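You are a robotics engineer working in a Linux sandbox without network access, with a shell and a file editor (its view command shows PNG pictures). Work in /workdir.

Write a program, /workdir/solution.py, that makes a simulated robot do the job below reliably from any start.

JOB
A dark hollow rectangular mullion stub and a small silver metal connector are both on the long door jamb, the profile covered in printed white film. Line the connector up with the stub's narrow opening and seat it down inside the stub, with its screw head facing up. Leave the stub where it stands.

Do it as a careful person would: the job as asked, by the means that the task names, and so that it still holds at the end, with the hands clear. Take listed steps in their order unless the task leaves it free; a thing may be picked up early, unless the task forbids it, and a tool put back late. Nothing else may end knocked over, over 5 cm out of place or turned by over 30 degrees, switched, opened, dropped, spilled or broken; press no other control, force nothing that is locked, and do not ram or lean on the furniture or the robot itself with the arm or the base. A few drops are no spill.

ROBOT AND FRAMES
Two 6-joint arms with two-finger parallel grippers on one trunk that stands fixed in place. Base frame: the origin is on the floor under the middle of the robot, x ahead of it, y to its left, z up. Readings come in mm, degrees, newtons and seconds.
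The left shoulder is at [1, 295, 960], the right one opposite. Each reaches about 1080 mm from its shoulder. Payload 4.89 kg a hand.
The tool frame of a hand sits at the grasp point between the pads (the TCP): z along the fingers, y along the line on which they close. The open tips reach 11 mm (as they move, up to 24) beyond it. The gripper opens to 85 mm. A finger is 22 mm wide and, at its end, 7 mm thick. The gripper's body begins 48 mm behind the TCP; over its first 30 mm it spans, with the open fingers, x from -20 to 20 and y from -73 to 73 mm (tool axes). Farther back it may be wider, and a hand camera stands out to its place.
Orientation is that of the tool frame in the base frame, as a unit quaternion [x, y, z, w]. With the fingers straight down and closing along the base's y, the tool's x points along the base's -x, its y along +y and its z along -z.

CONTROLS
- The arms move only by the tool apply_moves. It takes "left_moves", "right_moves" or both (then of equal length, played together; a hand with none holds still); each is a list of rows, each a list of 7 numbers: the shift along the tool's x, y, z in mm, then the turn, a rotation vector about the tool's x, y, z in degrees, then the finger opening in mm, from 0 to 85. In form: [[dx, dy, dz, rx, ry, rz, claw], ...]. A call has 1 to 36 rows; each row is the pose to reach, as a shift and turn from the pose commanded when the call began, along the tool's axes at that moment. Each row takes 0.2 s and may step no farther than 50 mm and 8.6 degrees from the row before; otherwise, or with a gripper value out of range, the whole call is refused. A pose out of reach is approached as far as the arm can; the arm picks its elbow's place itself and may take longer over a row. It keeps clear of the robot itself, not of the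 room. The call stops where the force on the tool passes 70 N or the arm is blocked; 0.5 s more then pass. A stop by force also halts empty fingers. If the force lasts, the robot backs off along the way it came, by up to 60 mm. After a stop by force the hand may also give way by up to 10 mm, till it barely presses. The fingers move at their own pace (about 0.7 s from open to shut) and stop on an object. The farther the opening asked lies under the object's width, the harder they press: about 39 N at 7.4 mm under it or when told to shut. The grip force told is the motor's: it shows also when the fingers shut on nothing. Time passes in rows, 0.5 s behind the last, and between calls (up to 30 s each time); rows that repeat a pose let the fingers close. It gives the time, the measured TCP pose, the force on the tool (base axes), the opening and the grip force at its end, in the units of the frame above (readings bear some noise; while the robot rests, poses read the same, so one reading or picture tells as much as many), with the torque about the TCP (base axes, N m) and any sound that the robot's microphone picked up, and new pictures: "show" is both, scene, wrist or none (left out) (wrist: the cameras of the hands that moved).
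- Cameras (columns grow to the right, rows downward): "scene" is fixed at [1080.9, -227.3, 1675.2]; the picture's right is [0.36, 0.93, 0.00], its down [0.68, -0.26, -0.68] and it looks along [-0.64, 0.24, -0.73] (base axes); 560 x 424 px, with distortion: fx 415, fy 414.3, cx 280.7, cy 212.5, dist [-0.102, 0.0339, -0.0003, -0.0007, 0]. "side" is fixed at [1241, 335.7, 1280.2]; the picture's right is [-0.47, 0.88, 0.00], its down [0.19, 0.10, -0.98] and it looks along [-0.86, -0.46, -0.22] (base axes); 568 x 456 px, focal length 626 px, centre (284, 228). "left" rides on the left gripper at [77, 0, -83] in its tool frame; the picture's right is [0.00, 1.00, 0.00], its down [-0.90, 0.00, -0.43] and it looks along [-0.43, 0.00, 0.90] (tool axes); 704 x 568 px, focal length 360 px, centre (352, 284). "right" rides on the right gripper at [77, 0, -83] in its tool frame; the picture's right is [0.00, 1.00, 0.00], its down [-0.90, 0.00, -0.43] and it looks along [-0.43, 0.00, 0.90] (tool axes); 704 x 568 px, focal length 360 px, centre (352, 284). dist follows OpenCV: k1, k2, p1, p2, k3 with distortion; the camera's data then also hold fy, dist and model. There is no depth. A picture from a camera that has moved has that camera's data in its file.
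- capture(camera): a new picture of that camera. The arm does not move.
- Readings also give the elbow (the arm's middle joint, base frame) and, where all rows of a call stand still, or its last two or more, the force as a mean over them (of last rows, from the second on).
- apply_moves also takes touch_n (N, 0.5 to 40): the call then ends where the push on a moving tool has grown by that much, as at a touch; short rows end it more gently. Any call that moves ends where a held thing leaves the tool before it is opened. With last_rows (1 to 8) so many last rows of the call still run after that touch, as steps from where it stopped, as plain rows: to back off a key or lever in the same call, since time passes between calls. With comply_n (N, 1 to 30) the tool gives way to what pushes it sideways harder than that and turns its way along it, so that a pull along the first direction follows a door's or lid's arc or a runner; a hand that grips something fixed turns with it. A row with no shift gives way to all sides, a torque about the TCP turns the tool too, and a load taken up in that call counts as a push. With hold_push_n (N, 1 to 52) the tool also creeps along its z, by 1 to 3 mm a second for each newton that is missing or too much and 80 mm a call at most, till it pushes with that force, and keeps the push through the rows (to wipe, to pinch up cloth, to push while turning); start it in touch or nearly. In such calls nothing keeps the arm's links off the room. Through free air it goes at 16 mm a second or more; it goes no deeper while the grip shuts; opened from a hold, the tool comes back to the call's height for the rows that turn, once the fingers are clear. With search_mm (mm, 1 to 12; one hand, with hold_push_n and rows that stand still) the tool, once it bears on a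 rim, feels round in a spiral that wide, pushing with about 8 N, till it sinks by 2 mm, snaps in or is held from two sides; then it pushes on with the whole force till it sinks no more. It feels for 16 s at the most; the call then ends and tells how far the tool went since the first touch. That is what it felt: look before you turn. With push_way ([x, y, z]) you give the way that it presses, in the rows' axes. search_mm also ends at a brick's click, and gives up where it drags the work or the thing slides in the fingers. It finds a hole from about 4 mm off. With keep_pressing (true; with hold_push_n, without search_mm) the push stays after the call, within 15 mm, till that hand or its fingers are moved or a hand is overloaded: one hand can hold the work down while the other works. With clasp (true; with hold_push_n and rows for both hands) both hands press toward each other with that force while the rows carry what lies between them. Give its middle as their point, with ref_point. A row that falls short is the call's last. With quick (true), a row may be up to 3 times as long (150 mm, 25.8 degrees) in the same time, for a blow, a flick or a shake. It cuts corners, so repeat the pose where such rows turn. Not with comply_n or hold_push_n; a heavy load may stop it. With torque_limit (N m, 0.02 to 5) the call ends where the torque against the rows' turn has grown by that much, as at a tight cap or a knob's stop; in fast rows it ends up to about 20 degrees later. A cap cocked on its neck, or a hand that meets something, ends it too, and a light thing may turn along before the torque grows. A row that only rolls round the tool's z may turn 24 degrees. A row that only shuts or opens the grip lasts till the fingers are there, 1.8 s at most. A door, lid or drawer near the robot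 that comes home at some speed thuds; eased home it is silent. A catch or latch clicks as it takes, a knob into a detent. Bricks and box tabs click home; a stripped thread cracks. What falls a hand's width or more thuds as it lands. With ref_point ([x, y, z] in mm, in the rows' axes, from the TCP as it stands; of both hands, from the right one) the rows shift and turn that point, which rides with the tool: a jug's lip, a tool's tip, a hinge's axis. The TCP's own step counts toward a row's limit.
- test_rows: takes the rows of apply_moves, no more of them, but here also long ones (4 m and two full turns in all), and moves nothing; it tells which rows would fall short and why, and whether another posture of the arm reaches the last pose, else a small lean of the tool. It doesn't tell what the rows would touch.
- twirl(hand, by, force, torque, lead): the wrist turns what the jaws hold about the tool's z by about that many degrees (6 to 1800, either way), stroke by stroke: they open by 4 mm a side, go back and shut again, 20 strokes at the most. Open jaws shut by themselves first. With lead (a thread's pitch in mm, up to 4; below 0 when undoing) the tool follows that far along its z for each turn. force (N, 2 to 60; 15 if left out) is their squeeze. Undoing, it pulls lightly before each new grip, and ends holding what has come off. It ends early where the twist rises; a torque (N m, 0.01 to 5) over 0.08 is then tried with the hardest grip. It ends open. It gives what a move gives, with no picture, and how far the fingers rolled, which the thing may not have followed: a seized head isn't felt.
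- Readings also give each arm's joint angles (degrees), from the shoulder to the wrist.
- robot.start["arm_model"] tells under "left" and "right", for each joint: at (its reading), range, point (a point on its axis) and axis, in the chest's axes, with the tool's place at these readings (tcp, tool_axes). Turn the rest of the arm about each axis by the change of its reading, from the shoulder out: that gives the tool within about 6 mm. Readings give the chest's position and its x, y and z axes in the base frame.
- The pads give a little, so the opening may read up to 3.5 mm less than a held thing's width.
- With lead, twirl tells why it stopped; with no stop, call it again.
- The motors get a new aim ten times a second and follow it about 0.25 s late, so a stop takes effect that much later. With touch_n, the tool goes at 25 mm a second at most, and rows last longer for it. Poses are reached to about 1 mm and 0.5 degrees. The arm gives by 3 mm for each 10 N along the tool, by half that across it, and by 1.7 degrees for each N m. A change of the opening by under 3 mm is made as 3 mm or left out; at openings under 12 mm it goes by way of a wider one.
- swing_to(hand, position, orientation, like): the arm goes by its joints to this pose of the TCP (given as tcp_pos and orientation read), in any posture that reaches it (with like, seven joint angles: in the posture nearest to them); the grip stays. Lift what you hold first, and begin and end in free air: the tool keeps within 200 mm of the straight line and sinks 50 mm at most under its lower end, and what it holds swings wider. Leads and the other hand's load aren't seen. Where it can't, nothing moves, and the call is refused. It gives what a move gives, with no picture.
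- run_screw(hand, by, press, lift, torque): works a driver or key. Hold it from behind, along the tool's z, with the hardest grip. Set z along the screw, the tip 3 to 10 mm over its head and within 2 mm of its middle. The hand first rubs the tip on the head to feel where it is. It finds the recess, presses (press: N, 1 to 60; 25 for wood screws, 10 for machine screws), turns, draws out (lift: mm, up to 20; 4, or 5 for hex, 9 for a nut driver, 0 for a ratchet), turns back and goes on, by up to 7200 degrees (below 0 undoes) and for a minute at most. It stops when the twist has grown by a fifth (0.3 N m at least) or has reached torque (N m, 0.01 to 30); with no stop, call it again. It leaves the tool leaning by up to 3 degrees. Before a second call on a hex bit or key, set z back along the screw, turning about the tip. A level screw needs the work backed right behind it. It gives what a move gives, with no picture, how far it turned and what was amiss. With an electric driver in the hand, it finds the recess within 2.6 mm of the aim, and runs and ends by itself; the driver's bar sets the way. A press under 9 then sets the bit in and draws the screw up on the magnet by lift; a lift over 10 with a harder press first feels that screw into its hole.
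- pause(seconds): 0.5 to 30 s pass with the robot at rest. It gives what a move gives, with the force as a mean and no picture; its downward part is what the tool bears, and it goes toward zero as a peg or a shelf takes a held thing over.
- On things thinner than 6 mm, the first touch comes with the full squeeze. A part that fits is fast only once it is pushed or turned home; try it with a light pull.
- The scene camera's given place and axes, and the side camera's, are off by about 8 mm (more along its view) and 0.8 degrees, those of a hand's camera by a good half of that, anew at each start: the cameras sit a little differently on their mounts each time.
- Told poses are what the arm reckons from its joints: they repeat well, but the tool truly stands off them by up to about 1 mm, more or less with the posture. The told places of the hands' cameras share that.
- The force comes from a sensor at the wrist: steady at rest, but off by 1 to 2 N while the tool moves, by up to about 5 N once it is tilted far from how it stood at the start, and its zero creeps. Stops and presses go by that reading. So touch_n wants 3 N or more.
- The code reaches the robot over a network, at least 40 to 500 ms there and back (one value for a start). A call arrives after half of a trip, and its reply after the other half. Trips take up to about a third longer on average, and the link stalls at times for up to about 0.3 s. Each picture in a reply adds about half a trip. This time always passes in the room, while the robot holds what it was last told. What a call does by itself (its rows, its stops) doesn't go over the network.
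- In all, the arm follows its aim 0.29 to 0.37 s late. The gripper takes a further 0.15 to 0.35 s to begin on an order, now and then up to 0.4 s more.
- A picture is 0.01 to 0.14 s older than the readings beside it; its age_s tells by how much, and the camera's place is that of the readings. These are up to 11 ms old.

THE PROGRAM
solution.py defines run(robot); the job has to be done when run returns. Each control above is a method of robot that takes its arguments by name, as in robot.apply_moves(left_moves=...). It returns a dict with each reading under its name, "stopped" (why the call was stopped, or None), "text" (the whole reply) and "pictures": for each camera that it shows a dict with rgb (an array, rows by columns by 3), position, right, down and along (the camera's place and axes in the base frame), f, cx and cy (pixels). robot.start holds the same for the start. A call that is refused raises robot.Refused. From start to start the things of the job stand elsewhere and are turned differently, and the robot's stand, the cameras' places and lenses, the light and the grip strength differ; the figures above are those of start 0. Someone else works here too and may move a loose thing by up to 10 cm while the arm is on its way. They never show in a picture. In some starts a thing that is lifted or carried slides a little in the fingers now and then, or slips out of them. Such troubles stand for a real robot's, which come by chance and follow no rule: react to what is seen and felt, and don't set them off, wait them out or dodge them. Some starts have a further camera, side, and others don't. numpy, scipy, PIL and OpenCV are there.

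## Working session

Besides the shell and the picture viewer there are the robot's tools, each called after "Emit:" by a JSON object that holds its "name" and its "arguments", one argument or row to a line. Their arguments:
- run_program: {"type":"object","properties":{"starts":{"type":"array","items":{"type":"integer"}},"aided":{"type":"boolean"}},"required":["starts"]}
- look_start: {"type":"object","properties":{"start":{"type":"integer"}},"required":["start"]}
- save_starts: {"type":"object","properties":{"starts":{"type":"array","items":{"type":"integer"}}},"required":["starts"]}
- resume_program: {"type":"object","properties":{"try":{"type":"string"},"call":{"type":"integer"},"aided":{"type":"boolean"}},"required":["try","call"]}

Start 0 reads:
time_s: 0.0
left_tcp_pos: [367.4, 124.8, 1278.2]
left_orientation: [0.0, 1.0, 0.0, 0.0]
left_wrist_force: [0.0, 0.0, 0.0]
left_ft_torque: [0.0, 0.0, 0.0]
left_gripper_width: 85.2
left_grasp_force: 0.2
left_joint angles: [25.5, -8.3, 0.0, 77.4, 69.1, 90.0, 25.5]
left_elbow: [1.0, 440.1, 1381.1]
right_tcp_pos: [444.8, -163.8, 1249.1]
right_orientation: [0.0, 1.0, 0.0, 0.0]
right_wrist_force: [0.0, 0.0, 0.0]
right_ft_torque: [0.0, 0.0, 0.0]
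right_gripper_width: 85.2
right_grasp_force: 0.1
right_joint angles: [16.8, -4.6, 0.0, 78.6, 74.0, 90.0, 16.9]
right_elbow: [24.9, -423.0, 1384.1]
chest position: [-0.0, 0.0, 960.0]
chest axes: [[1.0, -0.0002, 0.0], [0.0002, 1.0, 0.0], [0.0, 0.0, 1.0]]
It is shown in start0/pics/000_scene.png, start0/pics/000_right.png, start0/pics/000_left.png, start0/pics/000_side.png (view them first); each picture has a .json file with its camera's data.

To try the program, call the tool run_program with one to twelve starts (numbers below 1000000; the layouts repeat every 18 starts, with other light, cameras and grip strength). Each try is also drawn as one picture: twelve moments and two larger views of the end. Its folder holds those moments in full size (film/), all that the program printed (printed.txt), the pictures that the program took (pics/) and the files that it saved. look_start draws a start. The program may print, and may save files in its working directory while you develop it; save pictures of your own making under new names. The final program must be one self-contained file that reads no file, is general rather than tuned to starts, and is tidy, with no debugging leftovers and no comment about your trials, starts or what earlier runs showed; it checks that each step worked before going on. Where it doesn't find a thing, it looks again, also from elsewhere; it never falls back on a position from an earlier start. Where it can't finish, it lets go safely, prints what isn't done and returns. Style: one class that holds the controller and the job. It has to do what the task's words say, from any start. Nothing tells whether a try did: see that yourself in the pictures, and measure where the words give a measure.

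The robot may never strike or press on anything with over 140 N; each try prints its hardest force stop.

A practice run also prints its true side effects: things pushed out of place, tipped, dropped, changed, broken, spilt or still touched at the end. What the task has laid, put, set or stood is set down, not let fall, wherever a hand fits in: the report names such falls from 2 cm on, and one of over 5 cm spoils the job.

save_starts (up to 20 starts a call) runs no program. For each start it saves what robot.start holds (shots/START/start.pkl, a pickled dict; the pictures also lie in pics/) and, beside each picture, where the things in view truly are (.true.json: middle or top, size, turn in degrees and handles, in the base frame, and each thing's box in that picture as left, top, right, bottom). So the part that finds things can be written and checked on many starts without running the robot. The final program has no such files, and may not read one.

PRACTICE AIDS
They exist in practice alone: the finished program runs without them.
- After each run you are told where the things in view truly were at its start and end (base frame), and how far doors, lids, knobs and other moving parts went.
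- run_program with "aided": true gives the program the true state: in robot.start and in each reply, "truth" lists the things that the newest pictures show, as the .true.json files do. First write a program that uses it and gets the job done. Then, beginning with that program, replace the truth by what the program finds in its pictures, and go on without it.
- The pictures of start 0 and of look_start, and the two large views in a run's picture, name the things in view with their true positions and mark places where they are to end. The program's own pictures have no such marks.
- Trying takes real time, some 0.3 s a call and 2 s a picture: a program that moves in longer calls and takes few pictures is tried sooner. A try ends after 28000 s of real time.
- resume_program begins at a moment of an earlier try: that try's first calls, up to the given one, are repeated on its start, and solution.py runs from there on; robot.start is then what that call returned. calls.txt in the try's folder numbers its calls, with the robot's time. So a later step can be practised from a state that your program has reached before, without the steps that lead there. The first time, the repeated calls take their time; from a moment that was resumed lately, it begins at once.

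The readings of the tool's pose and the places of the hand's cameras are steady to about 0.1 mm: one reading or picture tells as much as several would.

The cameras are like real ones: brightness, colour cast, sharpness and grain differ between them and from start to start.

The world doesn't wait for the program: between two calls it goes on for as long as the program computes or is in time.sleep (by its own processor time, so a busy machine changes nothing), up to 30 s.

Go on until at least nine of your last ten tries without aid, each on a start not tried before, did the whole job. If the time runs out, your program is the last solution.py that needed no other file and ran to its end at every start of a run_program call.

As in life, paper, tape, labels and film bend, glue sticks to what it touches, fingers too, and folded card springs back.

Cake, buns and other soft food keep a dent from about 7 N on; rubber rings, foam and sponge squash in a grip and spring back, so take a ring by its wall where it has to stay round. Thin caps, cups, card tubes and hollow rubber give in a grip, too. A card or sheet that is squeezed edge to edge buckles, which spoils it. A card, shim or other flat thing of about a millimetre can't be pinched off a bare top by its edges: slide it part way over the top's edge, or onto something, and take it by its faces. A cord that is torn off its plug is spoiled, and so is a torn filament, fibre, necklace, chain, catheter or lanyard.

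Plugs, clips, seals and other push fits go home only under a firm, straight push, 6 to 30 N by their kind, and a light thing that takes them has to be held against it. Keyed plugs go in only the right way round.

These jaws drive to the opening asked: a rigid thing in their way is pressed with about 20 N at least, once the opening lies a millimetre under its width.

```bash
cd /workdir; ls -laR . | head -50; for f in start0/pics/*.json; do echo $f; cat $f; echo; done; nproc; free -g; python3 -c "import cv2, scipy, numpy; print(cv2.__version__, scipy.__version__, numpy.__version__)"
```

```text
.:
total 16
drwxr-xr-x  4 agent agent 4096 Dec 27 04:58 .
drwxr-xr-x 22 root  root  4096 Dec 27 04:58 ..
drwxr-xr-x  2 agent agent 4096 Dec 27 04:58 pics
drwxr-xr-x  3 agent agent 4096 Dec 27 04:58 start0

./pics:
total 8
drwxr-xr-x 2 agent agent 4096 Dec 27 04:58 .
drwxr-xr-x 4 agent agent 4096 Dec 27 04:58 ..

./start0:
total 12
drwxr-xr-x 3 agent agent 4096 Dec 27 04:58 .
drwxr-xr-x 4 agent agent 4096 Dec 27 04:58 ..
drwxr-xr-x 2 agent agent 4096 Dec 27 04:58 pics

./start0/pics:
total 1752
drwxr-xr-x 2 agent agent   4096 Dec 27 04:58 .
drwxr-xr-x 3 agent agent   4096 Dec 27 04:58 ..
-rw-r--r-- 1 agent agent    195 Jan  1  1970 000_left.json
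-rw-r--r-- 1 agent agent 507406 Jan  1  1970 000_left.png
-rw-r--r-- 1 agent agent    195 Jan  1  1970 000_right.json
-rw-r--r-- 1 agent agent 519772 Jan  1  1970 000_right.png
-rw-r--r-- 1 agent agent    273 Jan  1  1970 000_scene.json
-rw-r--r-- 1 agent agent 367142 Jan  1  1970 000_scene.png
-rw-r--r-- 1 agent agent    196 Jan  1  1970 000_side.json
-rw-r--r-- 1 agent agent 370528 Jan  1  1970 000_side.png
start0/pics/000_left.json
{"position": [290.8, 124.6, 1361.1], "right": [-0.0011, 1.0, -0.0006], "down": [0.9027, 0.0012, 0.4303], "along": [0.4303, -0.0001, -0.9027], "f": 360.3, "cx": 352.0, "cy": 284.0, "age_s": 0.028}
start0/pics/000_right.json
{"position": [368.2, -163.7, 1332.0], "right": [-0.0007, 1.0, -0.0002], "down": [0.9029, 0.0008, 0.4297], "along": [0.4297, 0.0001, -0.9029], "f": 360.3, "cx": 352.0, "cy": 284.0, "age_s": 0.027}
start0/pics/000_scene.json
{"position": [1080.9, -227.3, 1675.2], "right": [0.3572, 0.934, 0.0], "down": [0.6823, -0.2609, -0.683], "along": [-0.6379, 0.244, -0.7305], "f": 415.0, "cx": 280.7, "cy": 212.5, "fy": 414.3, "dist": [-0.102, 0.0339, -0.0003, -0.0007, 0], "model": "radial", "age_s": 0.069}
start0/pics/000_side.json
{"position": [1241.0, 335.7, 1280.2], "right": [-0.4699, 0.8827, 0.0], "down": [0.1904, 0.1013, -0.9765], "along": [-0.862, -0.4588, -0.2156], "f": 626.4, "cx": 284.0, "cy": 228.0, "age_s": 0.048}
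2
               total        used        free      shared  buff/cache   available
Mem:               3           0           3           0           0           3
Swap:              0           0           0
4.12.0 1.16.1 2.3.5
```

View /workdir/start0/pics/000_scene.png

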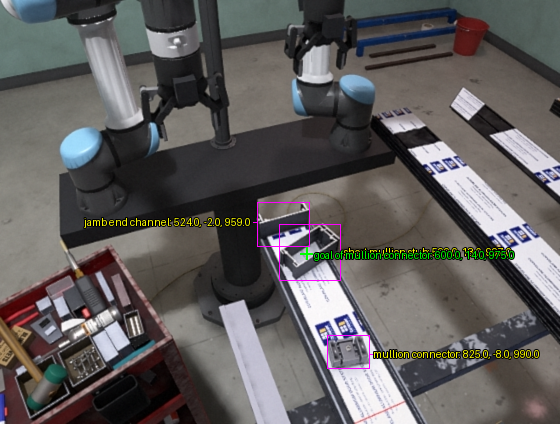

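View /workdir/start0/pics/000_right.png

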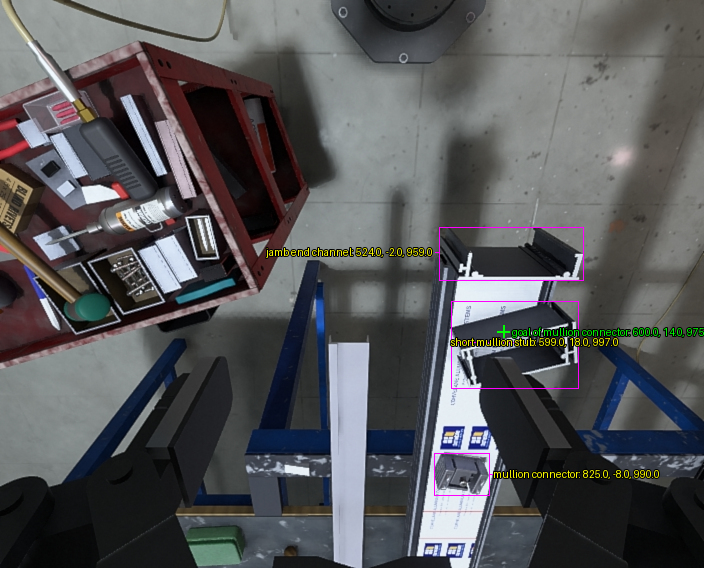

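View /workdir/start0/pics/000_left.png

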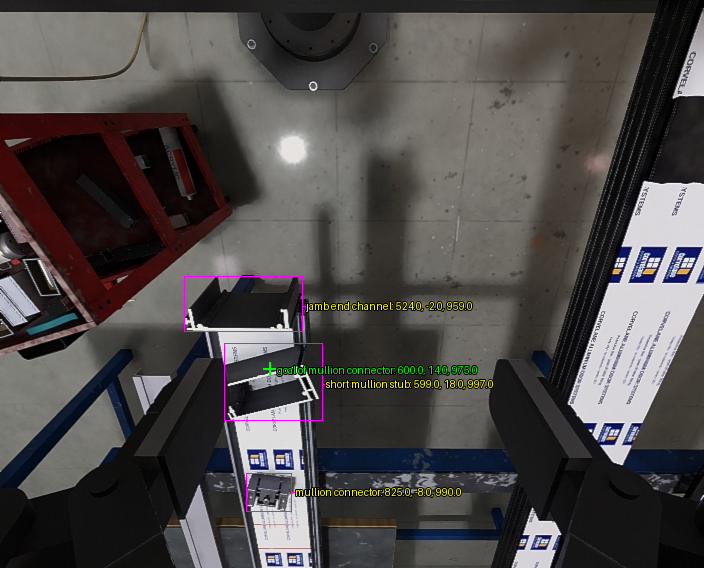

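View /workdir/start0/pics/000_side.png

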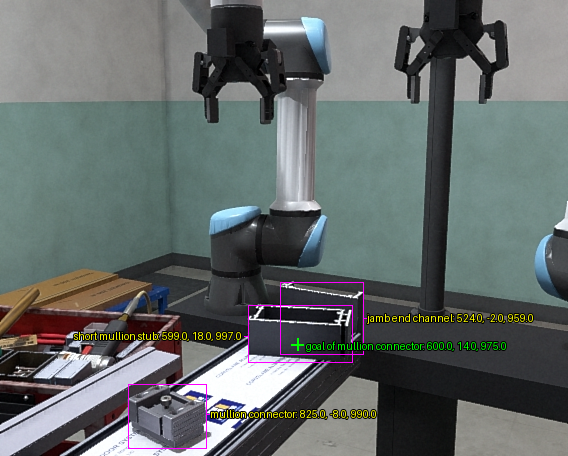

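Emit:
{"name": "save_starts", "arguments": {
  "starts": [0,1,2,3,4,5,6,7,8,9,10,11,12,13,14,15,16,17]
}}

```text
shots/0: start.pkl, pics/000_scene.true.json, pics/000_right.true.json, pics/000_left.true.json, pics/000_side.true.json
shots/1: start.pkl, pics/000_scene.true.json, pics/000_right.true.json, pics/000_left.true.json, pics/000_side.true.json
shots/2: start.pkl, pics/000_scene.true.json, pics/000_right.true.json, pics/000_left.true.json, pics/000_side.true.json
shots/3: start.pkl, pics/000_scene.true.json, pics/000_right.true.json, pics/000_left.true.json, pics/000_side.true.json
shots/4: start.pkl, pics/000_scene.true.json, pics/000_right.true.json, pics/000_left.true.json, pics/000_side.true.json
shots/5: start.pkl, pics/000_scene.true.json, pics/000_right.true.json, pics/000_left.true.json, pics/000_side.true.json
shots/6: start.pkl, pics/000_scene.true.json, pics/000_right.true.json, pics/000_left.true.json, pics/000_side.true.json
shots/7: start.pkl, pics/000_scene.true.json, pics/000_right.true.json, pics/000_left.true.json, pics/000_side.true.json
shots/8: start.pkl, pics/000_scene.true.json, pics/000_right.true.json, pics/000_left.true.json, pics/000_side.true.json
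shots/9: start.pkl, pics/000_scene.true.json, pics/000_right.true.json, pics/000_left.true.json, pics/000_side.true.json
shots/10: start.pkl, pics/000_scene.true.json, pics/000_right.true.json, pics/000_left.true.json, pics/000_side.true.json
shots/11: start.pkl, pics/000_scene.true.json, pics/000_right.true.json, pics/000_left.true.json, pics/000_side.true.json
shots/12: start.pkl, pics/000_scene.true.json, pics/000_right.true.json, pics/000_left.true.json, pics/000_side.true.json
shots/13: start.pkl, pics/000_scene.true.json, pics/000_right.true.json, pics/000_left.true.json, pics/000_side.true.json
shots/14: start.pkl, pics/000_scene.true.json, pics/000_right.true.json, pics/000_left.true.json, pics/000_side.true.json
shots/15: start.pkl, pics/000_scene.true.json, pics/000_right.true.json, pics/000_left.true.json, pics/000_side.true.json
shots/16: start.pkl, pics/000_scene.true.json, pics/000_right.true.json, pics/000_left.true.json, pics/000_side.true.json
shots/17: start.pkl, pics/000_scene.true.json, pics/000_right.true.json, pics/000_left.true.json, pics/000_side.true.json
```

```bash
cd /workdir; ls -R shots/0 shots/1; cat shots/0/pics/000_scene.true.json; echo; python3 -c "
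import pickle
s=pickle.load(open('shots/0/start.pkl','rb'))
for k,v in s.items():
    if k=='pictures':
        for c,p in v.items(): print(c,{a:(b if a!='rgb' else b.shape) for a,b in p.items()})
    else: print(k,repr(v))
"
```

```text
shots/0:
pics
start.pkl

shots/0/pics:
000_left.json
000_left.png
000_left.true.json
000_right.json
000_right.png
000_right.true.json
000_scene.json
000_scene.png
000_scene.true.json
000_side.json
000_side.png
000_side.true.json

shots/1:
pics
start.pkl

shots/1/pics:
000_left.json
000_left.png
000_left.true.json
000_right.json
000_right.png
000_right.true.json
000_scene.json
000_scene.png
000_scene.true.json
000_side.json
000_side.png
000_side.true.json
{"time_s": 0.0, "things": [{"name": "mullion connector", "centre": [825.0, -8.0, 990.0], "size": [62.0, 42.0, 30.0], "yaw": 79.0, "tilt": 0, "foot_top_z": [975.0, 1005.0], "box": [327, 335, 369, 368]}, {"name": "short mullion stub bore", "top": [600.0, 14.0, 975.0], "size": [94.0, 48.0], "yaw": 108.0}, {"name": "jamb end channel", "centre": [524.0, -2.0, 959.0], "moves": "slides", "axis": [-1.0, 0.0, 0.0], "now": 7.0, "shut_open": [0.0, 20.0], "box": [257, 202, 309, 246]}, {"name": "short mullion stub", "centre": [599.0, 18.0, 997.0], "size": [116.0, 54.0, 45.0], "yaw": 108.0, "tilt": 0, "foot_top_z": [975.0, 1020.0], "box": [279, 224, 340, 280]}]}
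stopped None
text 'time_s: 0.0\nleft_tcp_pos: [367.4, 124.8, 1278.2]\nleft_orientation: [0.0, 1.0, 0.0, 0.0]\nleft_wrist_force: [0.0, 0.0, 0.0]\nleft_ft_torque: [0.0, 0.0, 0.0]\nleft_gripper_width: 85.2\nleft_grasp_force: 0.2\nleft_joint angles: [25.5, -8.3, 0.0, 77.4, 69.1, 90.0, 25.5]\nleft_elbow: [1.0, 440.1, 1381.1]\nright_tcp_pos: [444.8, -163.8, 1249.1]\nright_orientation: [0.0, 1.0, 0.0, 0.0]\nright_wrist_force: [0.0, 0.0, 0.0]\nright_ft_torque: [0.0, 0.0, 0.0]\nright_gripper_width: 85.2\nright_grasp_force: 0.1\nright_joint angles: [16.8, -4.6, 0.0, 78.6, 74.0, 90.0, 16.9]\nright_elbow: [24.9, -423.0, 1384.1]\nchest position: [-0.0, 0.0, 960.0]\nchest axes: [[1.0, -0.0002, 0.0], [0.0002, 1.0, 0.0], [0.0, 0.0, 1.0]]'
time_s 0.0
left_tcp_pos [367.4, 124.8, 1278.2]
left_orientation [0.0, 1.0, 0.0, 0.0]
left_wrist_force [0.0, 0.0, 0.0]
left_ft_torque [0.0, 0.0, 0.0]
left_gripper_width 85.2
left_grasp_force 0.2
left_joint angles [25.5, -8.3, 0.0, 77.4, 69.1, 90.0, 25.5]
left_elbow [1.0, 440.1, 1381.1]
right_tcp_pos [444.8, -163.8, 1249.1]
right_orientation [0.0, 1.0, 0.0, 0.0]
right_wrist_force [0.0, 0.0, 0.0]
right_ft_torque [0.0, 0.0, 0.0]
right_gripper_width 85.2
right_grasp_force 0.1
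right_joint angles [16.8, -4.6, 0.0, 78.6, 74.0, 90.0, 16.9]
right_elbow [24.9, -423.0, 1384.1]
chest position [-0.0, 0.0, 960.0]
chest axes [[1.0, -0.0002, 0.0], [0.0002, 1.0, 0.0], [0.0, 0.0, 1.0]]
scene {'position': array([1080.9, -227.3, 1675.2]), 'right': array([0.3572, 0.934 , 0.    ]), 'down': array([ 0.6823, -0.2609, -0.683 ]), 'along': array([-0.6379,  0.244 , -0.7305]), 'f': 415.0, 'cx': 280.7, 'cy': 212.5, 'fy': 414.3, 'dist': array([-0.102 ,  0.0339, -0.0003, -0.0007,  0.    ]), 'model': 'radial', 'age_s': 0.069, 'rgb': (424, 560, 3)}
right {'position': array([ 368.2, -163.7, 1332. ]), 'right': array([-7.e-04,  1.e+00, -2.e-04]), 'down': array([9.029e-01, 8.000e-04, 4.297e-01]), 'along': array([ 4.297e-01,  1.000e-04, -9.029e-01]), 'f': 360.3, 'cx': 352.0, 'cy': 284.0, 'age_s': 0.027, 'rgb': (568, 704, 3)}
left {'position': array([ 290.8,  124.6, 1361.1]), 'right': array([-1.1e-03,  1.0e+00, -6.0e-04]), 'down': array([0.9027, 0.0012, 0.4303]), 'along': array([ 4.303e-01, -1.000e-04, -9.027e-01]), 'f': 360.3, 'cx': 352.0, 'cy': 284.0, 'age_s': 0.028, 'rgb': (568, 704, 3)}
side {'position': array([1241. ,  335.7, 1280.2]), 'right': array([-0.4699,  0.8827,  0.    ]), 'down': array([ 0.1904,  0.1013, -0.9765]), 'along': array([-0.862 , -0.4588, -0.2156]), 'f': 626.4, 'cx': 284.0, 'cy': 228.0, 'age_s': 0.048, 'rgb': (456, 568, 3)}
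arm_model {'left': {'at': [25.51, -8.33, 0.0, 77.44, 69.09, 89.99, 25.5], 'range': [[-170.0, 170.0], [-95.0, 112.0], [0.0, 0.0], [2.0, 164.0], [-66.0, 273.0], [-170.0, 170.0], [-175.0, 175.0]], 'point': [[60.0, 420.0, 0.0], [0.6, 295.5, 0.0], [0.6, 295.5, 0.0], [1.4, 440.2, 420.5], [331.9, 282.5, 560.3], [277.2, 167.9, 560.3], [367.4, 124.8, 460.3]], 'axis': [[0.0, 0.0, -1.0], [0.4307, 0.9025, 0.0], [0.0, 0.0, 0.0], [0.4307, 0.9025, 0.0], [-0.4307, -0.9025, 0.0], [0.9025, -0.4307, -0.0003], [0.0003, 0.0, 1.0]], 'slides': [False, False, False, False, False, False, False], 'tcp': [367.4, 124.8, 318.2], 'tool_axes': [[-1.0, 0.0001, 0.0003], [0.0001, 1.0, 0.0], [-0.0003, 0.0, -1.0]]}, 'right': {'at': [16.82, -4.6, 0.0, 78.64, 74.01, 89.98, 16.86], 'range': [[-170.0, 170.0], [-95.0, 112.0], [0.0, 0.0], [2.0, 164.0], [-66.0, 273.0], [-170.0, 170.0], [-175.0, 175.0]], 'point': [[60.0, -420.0, 0.0], [20.1, -287.9, 0.0], [20.1, -287.9, 0.0], [25.3, -423.2, 423.6], [386.1, -314.1, 531.4], [349.3, -192.6, 531.4], [445.0, -163.6, 431.4]], 'axis': [[0.0, 0.0, 1.0], [-0.2893, 0.9572, 0.0], [0.0, 0.0, 0.0], [-0.2893, 0.9572, 0.0], [0.2893, -0.9572, 0.0], [-0.9572, -0.2893, 0.0005], [-0.0005, 0.0002, -1.0]], 'slides': [False, False, False, False, False, False, False], 'tcp': [444.9, -163.6, 289.3], 'tool_axes': [[-1.0, 0.0006, 0.0005], [0.0006, 1.0, 0.0002], [-0.0005, 0.0002, -1.0]]}}
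```

```bash
cd /workdir; python3 -c "
import pickle,json,glob
for i in range(18):
    s=pickle.load(open(f'shots/{i}/start.pkl','rb'))
    th={}
    for f in glob.glob(f'shots/{i}/pics/*.true.json'):
        for t in json.load(open(f))['things']:
            t.pop('box',None); th[t['name']]=t
    print(i, s['left_tcp_pos'], s['right_tcp_pos'], s['chest position'], s['chest axes'][0], [ (k,round(s[k]['f']), s[k]['rgb'].shape[:2]) for k in ('scene','side','left','right') if k in s])
    for n,t in th.items(): print('   ',t)
"
```

```text
0 [367.4, 124.8, 1278.2] [444.8, -163.8, 1249.1] [-0.0, 0.0, 960.0] [1.0, -0.0002, 0.0] []
    {'name': 'mullion connector', 'centre': [825.0, -8.0, 990.0], 'size': [62.0, 42.0, 30.0], 'yaw': 79.0, 'tilt': 0, 'foot_top_z': [975.0, 1005.0]}
    {'name': 'short mullion stub bore', 'top': [600.0, 14.0, 975.0], 'size': [94.0, 48.0], 'yaw': 108.0}
    {'name': 'jamb end channel', 'centre': [524.0, -2.0, 959.0], 'moves': 'slides', 'axis': [-1.0, 0.0, 0.0], 'now': 7.0, 'shut_open': [0.0, 20.0]}
    {'name': 'short mullion stub', 'centre': [599.0, 18.0, 997.0], 'size': [116.0, 54.0, 45.0], 'yaw': 108.0, 'tilt': 0, 'foot_top_z': [975.0, 1020.0]}
1 [368.9, 120.3, 1302.9] [522.2, -204.3, 1203.6] [0.0, -0.0, 959.9] [1.0, -0.0002, 0.0] []
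    {'name': 'mullion connector', 'centre': [991.0, 3.0, 990.0], 'size': [62.0, 42.0, 30.0], 'yaw': 43.0, 'tilt': 0, 'foot_top_z': [975.0, 1005.0]}
    {'name': 'short mullion stub bore', 'top': [650.0, -30.0, 975.0], 'size': [94.0, 48.0], 'yaw': 180.0}
    {'name': 'short mullion stub', 'centre': [646.0, -30.0, 997.0], 'size': [116.0, 54.0, 45.0], 'yaw': 180.0, 'tilt': 0, 'foot_top_z': [975.0, 1020.0]}
    {'name': 'jamb end channel', 'centre': [574.0, -2.0, 959.0], 'moves': 'slides', 'axis': [-1.0, 0.0, 0.0], 'now': 7.0, 'shut_open': [0.0, 20.0]}
    {'name': 'driver bit', 'centre': [583.0, -388.0, 810.0], 'size': [50.0, 6.0, 6.0], 'yaw': 4.0, 'tilt': 0, 'foot_top_z': [807.0, 813.0]}
    {'name': 'short black offcut', 'centre': [634.0, -372.0, 812.0], 'size': [22.0, 36.0, 50.0], 'yaw': 16.0, 'tilt': 0, 'foot_top_z': [787.0, 837.0]}
    {'name': 'small bit box', 'centre': [583.0, -383.0, 807.0], 'size': [34.0, 66.0, 40.0], 'yaw': -86.0, 'tilt': 0, 'foot_top_z': [787.0, 827.0]}
    {'name': 'long grey offcut', 'centre': [475.0, -401.0, 805.0], 'size': [20.0, 100.0, 36.0], 'yaw': -80.0, 'tilt': 0, 'foot_top_z': [787.0, 823.0]}
2 [447.7, 157.3, 1201.4] [437.5, -183.3, 1245.2] [-0.1, 0.0, 960.1] [1.0, 0.0, 0.0] []
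    {'name': 'mullion connector', 'centre': [902.0, -10.0, 990.0], 'size': [62.0, 42.0, 30.0], 'yaw': 172.0, 'tilt': 0, 'foot_top_z': [975.0, 1005.0]}
    {'name': 'short mullion stub bore', 'top': [582.0, -29.0, 975.0], 'size': [94.0, 48.0], 'yaw': 133.0}
    {'name': 'short mullion stub', 'centre': [579.0, -26.0, 997.0], 'size': [116.0, 54.0, 45.0], 'yaw': 133.0, 'tilt': 0, 'foot_top_z': [975.0, 1020.0]}
    {'name': 'jamb end channel', 'centre': [524.0, -2.0, 959.0], 'moves': 'slides', 'axis': [-1.0, 0.0, 0.0], 'now': 7.0, 'shut_open': [0.0, 20.0]}
3 [342.0, 183.3, 1303.3] [447.4, -156.9, 1236.6] [-0.1, -0.0, 960.1] [1.0, -0.0002, 0.0] []
    {'name': 'mullion connector', 'centre': [882.0, 16.0, 990.0], 'size': [62.0, 42.0, 30.0], 'yaw': 139.0, 'tilt': 0, 'foot_top_z': [975.0, 1005.0]}
    {'name': 'short mullion stub', 'centre': [612.0, 4.0, 997.0], 'size': [116.0, 54.0, 45.0], 'yaw': -102.0, 'tilt': 0, 'foot_top_z': [975.0, 1020.0]}
    {'name': 'jamb end channel', 'centre': [574.0, -2.0, 959.0], 'moves': 'slides', 'axis': [-1.0, 0.0, 0.0], 'now': 7.0, 'shut_open': [0.0, 20.0]}
4 [445.8, 161.7, 1254.4] [427.6, -205.4, 1262.5] [0.1, 0.0, 960.0] [1.0, -0.0002, 0.0] []
    {'name': 'mullion connector', 'centre': [736.0, -28.0, 990.0], 'size': [62.0, 42.0, 30.0], 'yaw': 17.0, 'tilt': 0, 'foot_top_z': [975.0, 1005.0]}
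    {'name': 'short mullion stub bore', 'top': [591.0, 9.0, 975.0], 'size': [94.0, 48.0], 'yaw': 154.0}
    {'name': 'short mullion stub', 'centre': [587.0, 11.0, 997.0], 'size': [116.0, 54.0, 45.0], 'yaw': 154.0, 'tilt': 0, 'foot_top_z': [975.0, 1020.0]}
    {'name': 'jamb end channel', 'centre': [524.0, -2.0, 959.0], 'moves': 'slides', 'axis': [-1.0, 0.0, 0.0], 'now': 7.0, 'shut_open': [0.0, 20.0]}
    {'name': 'first connector far cheek', 'centre': [730.0, -10.0, 992.0], 'moves': 'slides', 'axis': [0.3, -0.95, 0.0], 'now': 3.2, 'shut_open': [0.0, 3.0]}
    {'name': 'first connector screw', 'centre': [736.0, -28.0, 1004.0], 'moves': 'turns', 'axis': [0.0, 0.0, 1.0], 'pivot': [736.0, -28.0, 1005.0], 'now': 1800.0, 'shut_open': [0.0, 1800.0]}
    {'name': 'first connector near cheek', 'centre': [742.0, -46.0, 992.0], 'moves': 'slides', 'axis': [-0.3, 0.95, 0.0], 'now': 3.2, 'shut_open': [0.0, 3.0]}
5 [438.7, 180.1, 1238.6] [352.3, -161.9, 1288.4] [0.3, 0.1, 960.1] [1.0, -0.0002, 0.0] []
    {'name': 'mullion connector', 'centre': [953.0, -59.0, 990.0], 'size': [62.0, 42.0, 30.0], 'yaw': 81.0, 'tilt': 0, 'foot_top_z': [975.0, 1005.0]}
    {'name': 'short mullion stub bore', 'top': [600.0, -36.0, 975.0], 'size': [94.0, 48.0], 'yaw': -106.0}
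    {'name': 'short mullion stub', 'centre': [599.0, -40.0, 997.0], 'size': [116.0, 54.0, 45.0], 'yaw': -106.0, 'tilt': 0, 'foot_top_z': [975.0, 1020.0]}
    {'name': 'jamb end channel', 'centre': [524.0, -52.0, 959.0], 'moves': 'slides', 'axis': [-1.0, 0.0, 0.0], 'now': 7.0, 'shut_open': [0.0, 20.0]}
6 [347.9, 171.6, 1301.7] [432.3, -194.8, 1241.2] [0.0, -0.0, 960.1] [1.0, -0.0002, 0.0] []
    {'name': 'mullion connector', 'centre': [905.0, 41.0, 990.0], 'size': [62.0, 42.0, 30.0], 'yaw': -116.0, 'tilt': 0, 'foot_top_z': [975.0, 1005.0]}
    {'name': 'short mullion stub bore', 'top': [698.0, 61.0, 975.0], 'size': [94.0, 48.0], 'yaw': -73.0}
    {'name': 'jamb end channel', 'centre': [524.0, 48.0, 959.0], 'moves': 'slides', 'axis': [-1.0, 0.0, 0.0], 'now': 7.0, 'shut_open': [0.0, 20.0]}
    {'name': 'short mullion stub', 'centre': [699.0, 57.0, 997.0], 'size': [116.0, 54.0, 45.0], 'yaw': -73.0, 'tilt': 0, 'foot_top_z': [975.0, 1020.0]}
7 [516.3, 218.1, 1214.9] [356.6, -152.4, 1273.8] [0.1, -0.2, 960.0] [1.0, -0.0002, 0.0] []
    {'name': 'mullion connector', 'centre': [902.0, -39.0, 990.0], 'size': [62.0, 42.0, 30.0], 'yaw': -157.0, 'tilt': 0, 'foot_top_z': [975.0, 1005.0]}
    {'name': 'short mullion stub bore', 'top': [747.0, -52.0, 975.0], 'size': [94.0, 48.0], 'yaw': 84.0}
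    {'name': 'jamb end channel', 'centre': [524.0, -52.0, 959.0], 'moves': 'slides', 'axis': [-1.0, 0.0, 0.0], 'now': 7.0, 'shut_open': [0.0, 20.0]}
    {'name': 'short mullion stub', 'centre': [747.0, -48.0, 997.0], 'size': [116.0, 54.0, 45.0], 'yaw': 84.0, 'tilt': 0, 'foot_top_z': [975.0, 1020.0]}
8 [514.3, 222.5, 1210.3] [495.0, -262.9, 1225.0] [-0.0, 0.0, 959.9] [1.0, -0.0002, 0.0] []
    {'name': 'mullion connector', 'centre': [900.0, -27.0, 990.0], 'size': [62.0, 42.0, 30.0], 'yaw': 166.0, 'tilt': 0, 'foot_top_z': [975.0, 1005.0]}
    {'name': 'short mullion stub bore', 'top': [631.0, -5.0, 975.0], 'size': [94.0, 48.0], 'yaw': -21.0}
    {'name': 'jamb end channel', 'centre': [524.0, -2.0, 959.0], 'moves': 'slides', 'axis': [-1.0, 0.0, 0.0], 'now': 7.0, 'shut_open': [0.0, 20.0]}
    {'name': 'short mullion stub', 'centre': [635.0, -6.0, 997.0], 'size': [116.0, 54.0, 45.0], 'yaw': -21.0, 'tilt': 0, 'foot_top_z': [975.0, 1020.0]}
    {'name': 'driver bit', 'centre': [533.0, -388.0, 810.0], 'size': [50.0, 6.0, 6.0], 'yaw': 4.0, 'tilt': 0, 'foot_top_z': [807.0, 813.0]}
    {'name': 'short black offcut', 'centre': [584.0, -372.0, 812.0], 'size': [22.0, 36.0, 50.0], 'yaw': 16.0, 'tilt': 0, 'foot_top_z': [787.0, 837.0]}
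    {'name': 'small bit box', 'centre': [533.0, -383.0, 807.0], 'size': [34.0, 66.0, 40.0], 'yaw': -86.0, 'tilt': 0, 'foot_top_z': [787.0, 827.0]}
    {'name': 'tall white offcut', 'centre': [561.0, -419.0, 815.0], 'size': [30.0, 68.0, 56.0], 'yaw': -71.0, 'tilt': 0, 'foot_top_z': [787.0, 843.0]}
    {'name': 'long grey offcut', 'centre': [425.0, -401.0, 805.0], 'size': [20.0, 100.0, 36.0], 'yaw': -80.0, 'tilt': 0, 'foot_top_z': [787.0, 823.0]}
    {'name': 'teal tapping block', 'centre': [616.0, -389.0, 813.0], 'size': [100.0, 12.0, 52.0], 'yaw': -70.0, 'tilt': 0, 'foot_top_z': [787.0, 839.0]}
9 [357.3, 151.5, 1269.0] [509.9, -232.6, 1226.6] [-0.1, 0.0, 960.0] [1.0, -0.0002, 0.0] []
    {'name': 'mullion connector', 'centre': [878.0, -36.0, 990.0], 'size': [62.0, 42.0, 30.0], 'yaw': -27.0, 'tilt': 0, 'foot_top_z': [975.0, 1005.0]}
    {'name': 'short mullion stub bore', 'top': [737.0, -34.0, 975.0], 'size': [94.0, 48.0], 'yaw': -75.0}
    {'name': 'jamb end channel', 'centre': [524.0, -52.0, 959.0], 'moves': 'slides', 'axis': [-1.0, 0.0, 0.0], 'now': 7.0, 'shut_open': [0.0, 20.0]}
    {'name': 'short mullion stub', 'centre': [738.0, -38.0, 997.0], 'size': [116.0, 54.0, 45.0], 'yaw': -75.0, 'tilt': 0, 'foot_top_z': [975.0, 1020.0]}
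10 [446.2, 161.4, 1236.9] [347.1, -173.2, 1286.0] [0.1, 0.0, 960.1] [1.0, -0.0002, 0.0] []
    {'name': 'mullion connector', 'centre': [751.0, -49.0, 990.0], 'size': [62.0, 42.0, 30.0], 'yaw': -21.0, 'tilt': 0, 'foot_top_z': [975.0, 1005.0]}
    {'name': 'short mullion stub bore', 'top': [633.0, -32.0, 975.0], 'size': [94.0, 48.0], 'yaw': -146.0}
    {'name': 'short mullion stub', 'centre': [630.0, -34.0, 997.0], 'size': [116.0, 54.0, 45.0], 'yaw': -146.0, 'tilt': 0, 'foot_top_z': [975.0, 1020.0]}
    {'name': 'jamb end channel', 'centre': [524.0, -52.0, 959.0], 'moves': 'slides', 'axis': [-1.0, 0.0, 0.0], 'now': 7.0, 'shut_open': [0.0, 20.0]}
    {'name': 'first connector screw', 'centre': [751.0, -49.0, 1004.0], 'moves': 'turns', 'axis': [0.0, 0.0, 1.0], 'pivot': [751.0, -49.0, 1005.0], 'now': 1800.0, 'shut_open': [0.0, 1800.0]}
    {'name': 'first connector far cheek', 'centre': [758.0, -32.0, 992.0], 'moves': 'slides', 'axis': [-0.35, -0.94, 0.0], 'now': 3.2, 'shut_open': [0.0, 3.0]}
    {'name': 'first connector near cheek', 'centre': [744.0, -67.0, 992.0], 'moves': 'slides', 'axis': [0.35, 0.94, 0.0], 'now': 3.2, 'shut_open': [0.0, 3.0]}
11 [431.4, 197.9, 1259.4] [375.8, -97.6, 1230.8] [-0.0, 0.1, 960.1] [1.0, -0.0002, 0.0] []
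    {'name': 'mullion connector', 'centre': [975.0, 47.0, 990.0], 'size': [62.0, 42.0, 30.0], 'yaw': -146.0, 'tilt': 0, 'foot_top_z': [975.0, 1005.0]}
    {'name': 'short mullion stub bore', 'top': [588.0, 38.0, 975.0], 'size': [94.0, 48.0], 'yaw': 47.0}
    {'name': 'jamb end channel', 'centre': [524.0, 48.0, 959.0], 'moves': 'slides', 'axis': [-1.0, 0.0, 0.0], 'now': 7.0, 'shut_open': [0.0, 20.0]}
    {'name': 'short mullion stub', 'centre': [591.0, 41.0, 997.0], 'size': [116.0, 54.0, 45.0], 'yaw': 47.0, 'tilt': 0, 'foot_top_z': [975.0, 1020.0]}
12 [357.2, 149.7, 1281.0] [433.6, -191.3, 1261.2] [0.1, -0.1, 960.0] [1.0, -0.0002, 0.0] []
    {'name': 'mullion connector', 'centre': [759.0, -12.0, 990.0], 'size': [62.0, 42.0, 30.0], 'yaw': -84.0, 'tilt': 0, 'foot_top_z': [975.0, 1005.0]}
    {'name': 'short mullion stub bore', 'top': [544.0, 23.0, 975.0], 'size': [94.0, 48.0], 'yaw': -91.0}
    {'name': 'short mullion stub', 'centre': [544.0, 19.0, 997.0], 'size': [116.0, 54.0, 45.0], 'yaw': -91.0, 'tilt': 0, 'foot_top_z': [975.0, 1020.0]}
    {'name': 'jamb end channel', 'centre': [524.0, -2.0, 959.0], 'moves': 'slides', 'axis': [-1.0, 0.0, 0.0], 'now': 7.0, 'shut_open': [0.0, 20.0]}
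    {'name': 'first connector near cheek', 'centre': [741.0, -14.0, 992.0], 'moves': 'slides', 'axis': [0.99, 0.11, 0.0], 'now': 3.2, 'shut_open': [0.0, 3.0]}
13 [490.1, 272.7, 1237.4] [453.5, -138.0, 1232.0] [0.1, -0.2, 959.9] [1.0, -0.0002, 0.0] []
    {'name': 'mullion connector', 'centre': [940.0, 3.0, 990.0], 'size': [62.0, 42.0, 30.0], 'yaw': -85.0, 'tilt': 0, 'foot_top_z': [975.0, 1005.0]}
    {'name': 'short mullion stub bore', 'top': [703.0, 18.0, 975.0], 'size': [94.0, 48.0], 'yaw': 1.0}
    {'name': 'jamb end channel', 'centre': [574.0, -2.0, 959.0], 'moves': 'slides', 'axis': [-1.0, 0.0, 0.0], 'now': 7.0, 'shut_open': [0.0, 20.0]}
    {'name': 'short mullion stub', 'centre': [707.0, 18.0, 997.0], 'size': [116.0, 54.0, 45.0], 'yaw': 1.0, 'tilt': 0, 'foot_top_z': [975.0, 1020.0]}
14 [437.2, 185.3, 1249.0] [459.3, -117.5, 1201.5] [0.1, -0.0, 960.1] [1.0, 0.0, 0.0] []
    {'name': 'mullion connector', 'centre': [960.0, 79.0, 990.0], 'size': [62.0, 42.0, 30.0], 'yaw': -83.0, 'tilt': 0, 'foot_top_z': [975.0, 1005.0]}
    {'name': 'short mullion stub bore', 'top': [840.0, 60.0, 975.0], 'size': [94.0, 48.0], 'yaw': -156.0}
    {'name': 'jamb end channel', 'centre': [524.0, 48.0, 959.0], 'moves': 'slides', 'axis': [-1.0, 0.0, 0.0], 'now': 7.0, 'shut_open': [0.0, 20.0]}
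    {'name': 'driver bit', 'centre': [533.0, -327.0, 810.0], 'size': [50.0, 6.0, 6.0], 'yaw': 4.0, 'tilt': 0, 'foot_top_z': [807.0, 813.0]}
15 [357.7, 149.4, 1294.2] [446.4, -160.7, 1223.7] [0.1, -0.1, 960.0] [1.0, 0.0, 0.0] []
    {'name': 'mullion connector', 'centre': [946.0, 69.0, 990.0], 'size': [62.0, 42.0, 30.0], 'yaw': 122.0, 'tilt': 0, 'foot_top_z': [975.0, 1005.0]}
    {'name': 'short mullion stub bore', 'top': [651.0, 57.0, 975.0], 'size': [94.0, 48.0], 'yaw': -148.0}
    {'name': 'jamb end channel', 'centre': [574.0, 48.0, 959.0], 'moves': 'slides', 'axis': [-1.0, 0.0, 0.0], 'now': 7.0, 'shut_open': [0.0, 20.0]}
    {'name': 'short mullion stub', 'centre': [648.0, 55.0, 997.0], 'size': [116.0, 54.0, 45.0], 'yaw': -148.0, 'tilt': 0, 'foot_top_z': [975.0, 1020.0]}
16 [424.6, 211.4, 1249.9] [359.5, -145.2, 1296.5] [0.1, -0.1, 960.0] [1.0, 0.0, 0.0] []
    {'name': 'mullion connector', 'centre': [968.0, 10.0, 990.0], 'size': [62.0, 42.0, 30.0], 'yaw': 103.0, 'tilt': 0, 'foot_top_z': [975.0, 1005.0]}
    {'name': 'short mullion stub bore', 'top': [640.0, 4.0, 975.0], 'size': [94.0, 48.0], 'yaw': 7.0}
    {'name': 'jamb end channel', 'centre': [524.0, -2.0, 959.0], 'moves': 'slides', 'axis': [-1.0, 0.0, 0.0], 'now': 7.0, 'shut_open': [0.0, 20.0]}
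    {'name': 'short mullion stub', 'centre': [644.0, 5.0, 997.0], 'size': [116.0, 54.0, 45.0], 'yaw': 7.0, 'tilt': 0, 'foot_top_z': [975.0, 1020.0]}
17 [499.1, 255.0, 1219.3] [434.5, -191.5, 1230.9] [0.2, -0.0, 959.8] [1.0, 0.0, 0.0] []
    {'name': 'mullion connector', 'centre': [959.0, 38.0, 990.0], 'size': [62.0, 42.0, 30.0], 'yaw': -11.0, 'tilt': 0, 'foot_top_z': [975.0, 1005.0]}
    {'name': 'short mullion stub bore', 'top': [611.0, -20.0, 975.0], 'size': [94.0, 48.0], 'yaw': 180.0}
    {'name': 'short mullion stub', 'centre': [607.0, -20.0, 997.0], 'size': [116.0, 54.0, 45.0], 'yaw': 180.0, 'tilt': 0, 'foot_top_z': [975.0, 1020.0]}
    {'name': 'jamb end channel', 'centre': [524.0, -2.0, 959.0], 'moves': 'slides', 'axis': [-1.0, 0.0, 0.0], 'now': 7.0, 'shut_open': [0.0, 20.0]}
```

```bash
cd /workdir; python3 -c "
import pickle,json,glob,cv2,numpy as np
for c in ('scene','left','right'):
  ims=[]
  for i in range(18):
    s=pickle.load(open(f'shots/{i}/start.pkl','rb'))
    if c=='scene': print(i,[ (k,round(s['pictures'][k]['f']), s['pictures'][k]['rgb'].shape[:2], s['pictures'][k].get('dist')) for k in s['pictures']], s['pictures']['scene']['position']) if 'pictures' in s else print(s.keys())
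" 2>&1 | head -40;  python3 -c "
import pickle
s=pickle.load(open('shots/0/start.pkl','rb'))
print(s.keys())"
```

```text
0 [('scene', 415, (424, 560), array([-0.102 ,  0.0339, -0.0003, -0.0007,  0.    ])), ('right', 360, (568, 704), None), ('left', 360, (568, 704), None), ('side', 626, (456, 568), None)] [1080.9 -227.3 1675.2]
1 [('scene', 481, (424, 560), array([-0.102 ,  0.0339, -0.0003, -0.0007,  0.    ])), ('right', 360, (568, 704), None), ('left', 360, (568, 704), None), ('side', 538, (456, 568), None)] [ 986.  -441.3 1825.4]
2 [('scene', 511, (424, 560), array([-0.102 ,  0.0339, -0.0003, -0.0007,  0.    ])), ('right', 360, (568, 704), None), ('left', 360, (568, 704), None), ('side', 568, (456, 568), None)] [ 922.8 -488.8 1682.3]
3 [('scene', 477, (424, 560), array([-0.102 ,  0.0339, -0.0003, -0.0007,  0.    ])), ('right', 360, (568, 704), None), ('left', 360, (568, 704), None), ('side', 626, (456, 568), None)] [ 737.5  712.3 1540. ]
4 [('scene', 480, (424, 560), array([-0.102 ,  0.0339, -0.0003, -0.0007,  0.    ])), ('right', 360, (568, 704), None), ('left', 360, (568, 704), None), ('side', 626, (456, 568), None)] [1009.5 -383.7 1536.1]
5 [('scene', 435, (424, 560), array([-0.102 ,  0.0339, -0.0003, -0.0007,  0.    ])), ('right', 360, (568, 704), None), ('left', 360, (568, 704), None), ('side', 590, (456, 568), None)] [1341.9  149.5 1591.2]
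6 [('scene', 499, (424, 560), array([-0.102 ,  0.0339, -0.0003, -0.0007,  0.    ])), ('right', 360, (568, 704), None), ('left', 360, (568, 704), None), ('side', 542, (456, 568), None)] [1162.1 -501.3 1548.9]
7 [('scene', 442, (424, 560), array([-0.102 ,  0.0339, -0.0003, -0.0007,  0.    ])), ('right', 360, (568, 704), None), ('left', 360, (568, 704), None), ('side', 529, (456, 568), None)] [1116.3 -338.2 1688.9]
8 [('scene', 479, (424, 560), array([-0.102 ,  0.0339, -0.0003, -0.0007,  0.    ])), ('right', 360, (568, 704), None), ('left', 360, (568, 704), None), ('side', 604, (456, 568), None)] [1088.5 -467.4 1570. ]
9 [('scene', 511, (424, 560), array([-0.102 ,  0.0339, -0.0003, -0.0007,  0.    ])), ('right', 360, (568, 704), None), ('left', 360, (568, 704), None), ('side', 626, (456, 568), None)] [ 916.9 -599.  1644.6]
10 [('scene', 458, (424, 560), array([-0.102 ,  0.0339, -0.0003, -0.0007,  0.    ])), ('right', 360, (568, 704), None), ('left', 360, (568, 704), None), ('side', 626, (456, 568), None)] [ 969.7 -208.9 1744.5]
11 [('scene', 490, (424, 560), array([-0.102 ,  0.0339, -0.0003, -0.0007,  0.    ])), ('right', 360, (568, 704), None), ('left', 360, (568, 704), None), ('side', 558, (456, 568), None)] [1187.8  477.4 1598.6]
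12 [('scene', 507, (424, 560), array([-0.102 ,  0.0339, -0.0003, -0.0007,  0.    ])), ('right', 360, (568, 704), None), ('left', 360, (568, 704), None), ('side', 626, (456, 568), None)] [ 966.2  339.  1605.3]
13 [('scene', 423, (424, 560), array([-0.102 ,  0.0339, -0.0003, -0.0007,  0.    ])), ('right', 360, (568, 704), None), ('left', 360, (568, 704), None), ('side', 626, (456, 568), None)] [1196.7  -65.6 1736.2]
14 [('scene', 492, (424, 560), array([-0.102 ,  0.0339, -0.0003, -0.0007,  0.    ])), ('right', 360, (568, 704), None), ('left', 360, (568, 704), None), ('side', 572, (456, 568), None)] [ 883.6 -384.  1767.6]
15 [('scene', 487, (424, 560), array([-0.102 ,  0.0339, -0.0003, -0.0007,  0.    ])), ('right', 360, (568, 704), None), ('left', 360, (568, 704), None), ('side', 626, (456, 568), None)] [1046.   451.2 1709.4]
16 [('scene', 442, (424, 560), array([-0.102 ,  0.0339, -0.0003, -0.0007,  0.    ])), ('right', 360, (568, 704), None), ('left', 360, (568, 704), None), ('side', 626, (456, 568), None)] [1171.5 -387.3 1669.9]
17 [('scene', 428, (424, 560), array([-0.102 ,  0.0339, -0.0003, -0.0007,  0.    ])), ('right', 360, (568, 704), None), ('left', 360, (568, 704), None), ('side', 626, (456, 568), None)] [1169.7 -296.  1663.5]
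dict_keys(['stopped', 'text', 'time_s', 'left_tcp_pos', 'left_orientation', 'left_wrist_force', 'left_ft_torque', 'left_gripper_width', 'left_grasp_force', 'left_joint angles', 'left_elbow', 'right_tcp_pos', 'right_orientation', 'right_wrist_force', 'right_ft_torque', 'right_gripper_width', 'right_grasp_force', 'right_joint angles', 'right_elbow', 'chest position', 'chest axes', 'pictures', 'arm_model'])
```

```bash
cd /workdir; mkdir -p v; python3 -c "
import pickle,json,glob,cv2,numpy as np
for c in ('scene','left','right'):
  ims=[]
  for i in range(18):
    s=pickle.load(open(f'shots/{i}/start.pkl','rb'))
    im=cv2.resize(s['pictures'][c]['rgb'][:,:,::-1].copy(),(420,330),interpolation=cv2.INTER_AREA)
    cv2.putText(im,str(i),(5,25),0,0.9,(0,255,255),2)
    ims.append(im)
  ims+= [ims[0]*0]*2
  cv2.imwrite(f'v/all_{c}.png',np.vstack([np.hstack(ims[k*5:k*5+5]) for k in range(4)]))
"
```

```text
(no output)
```

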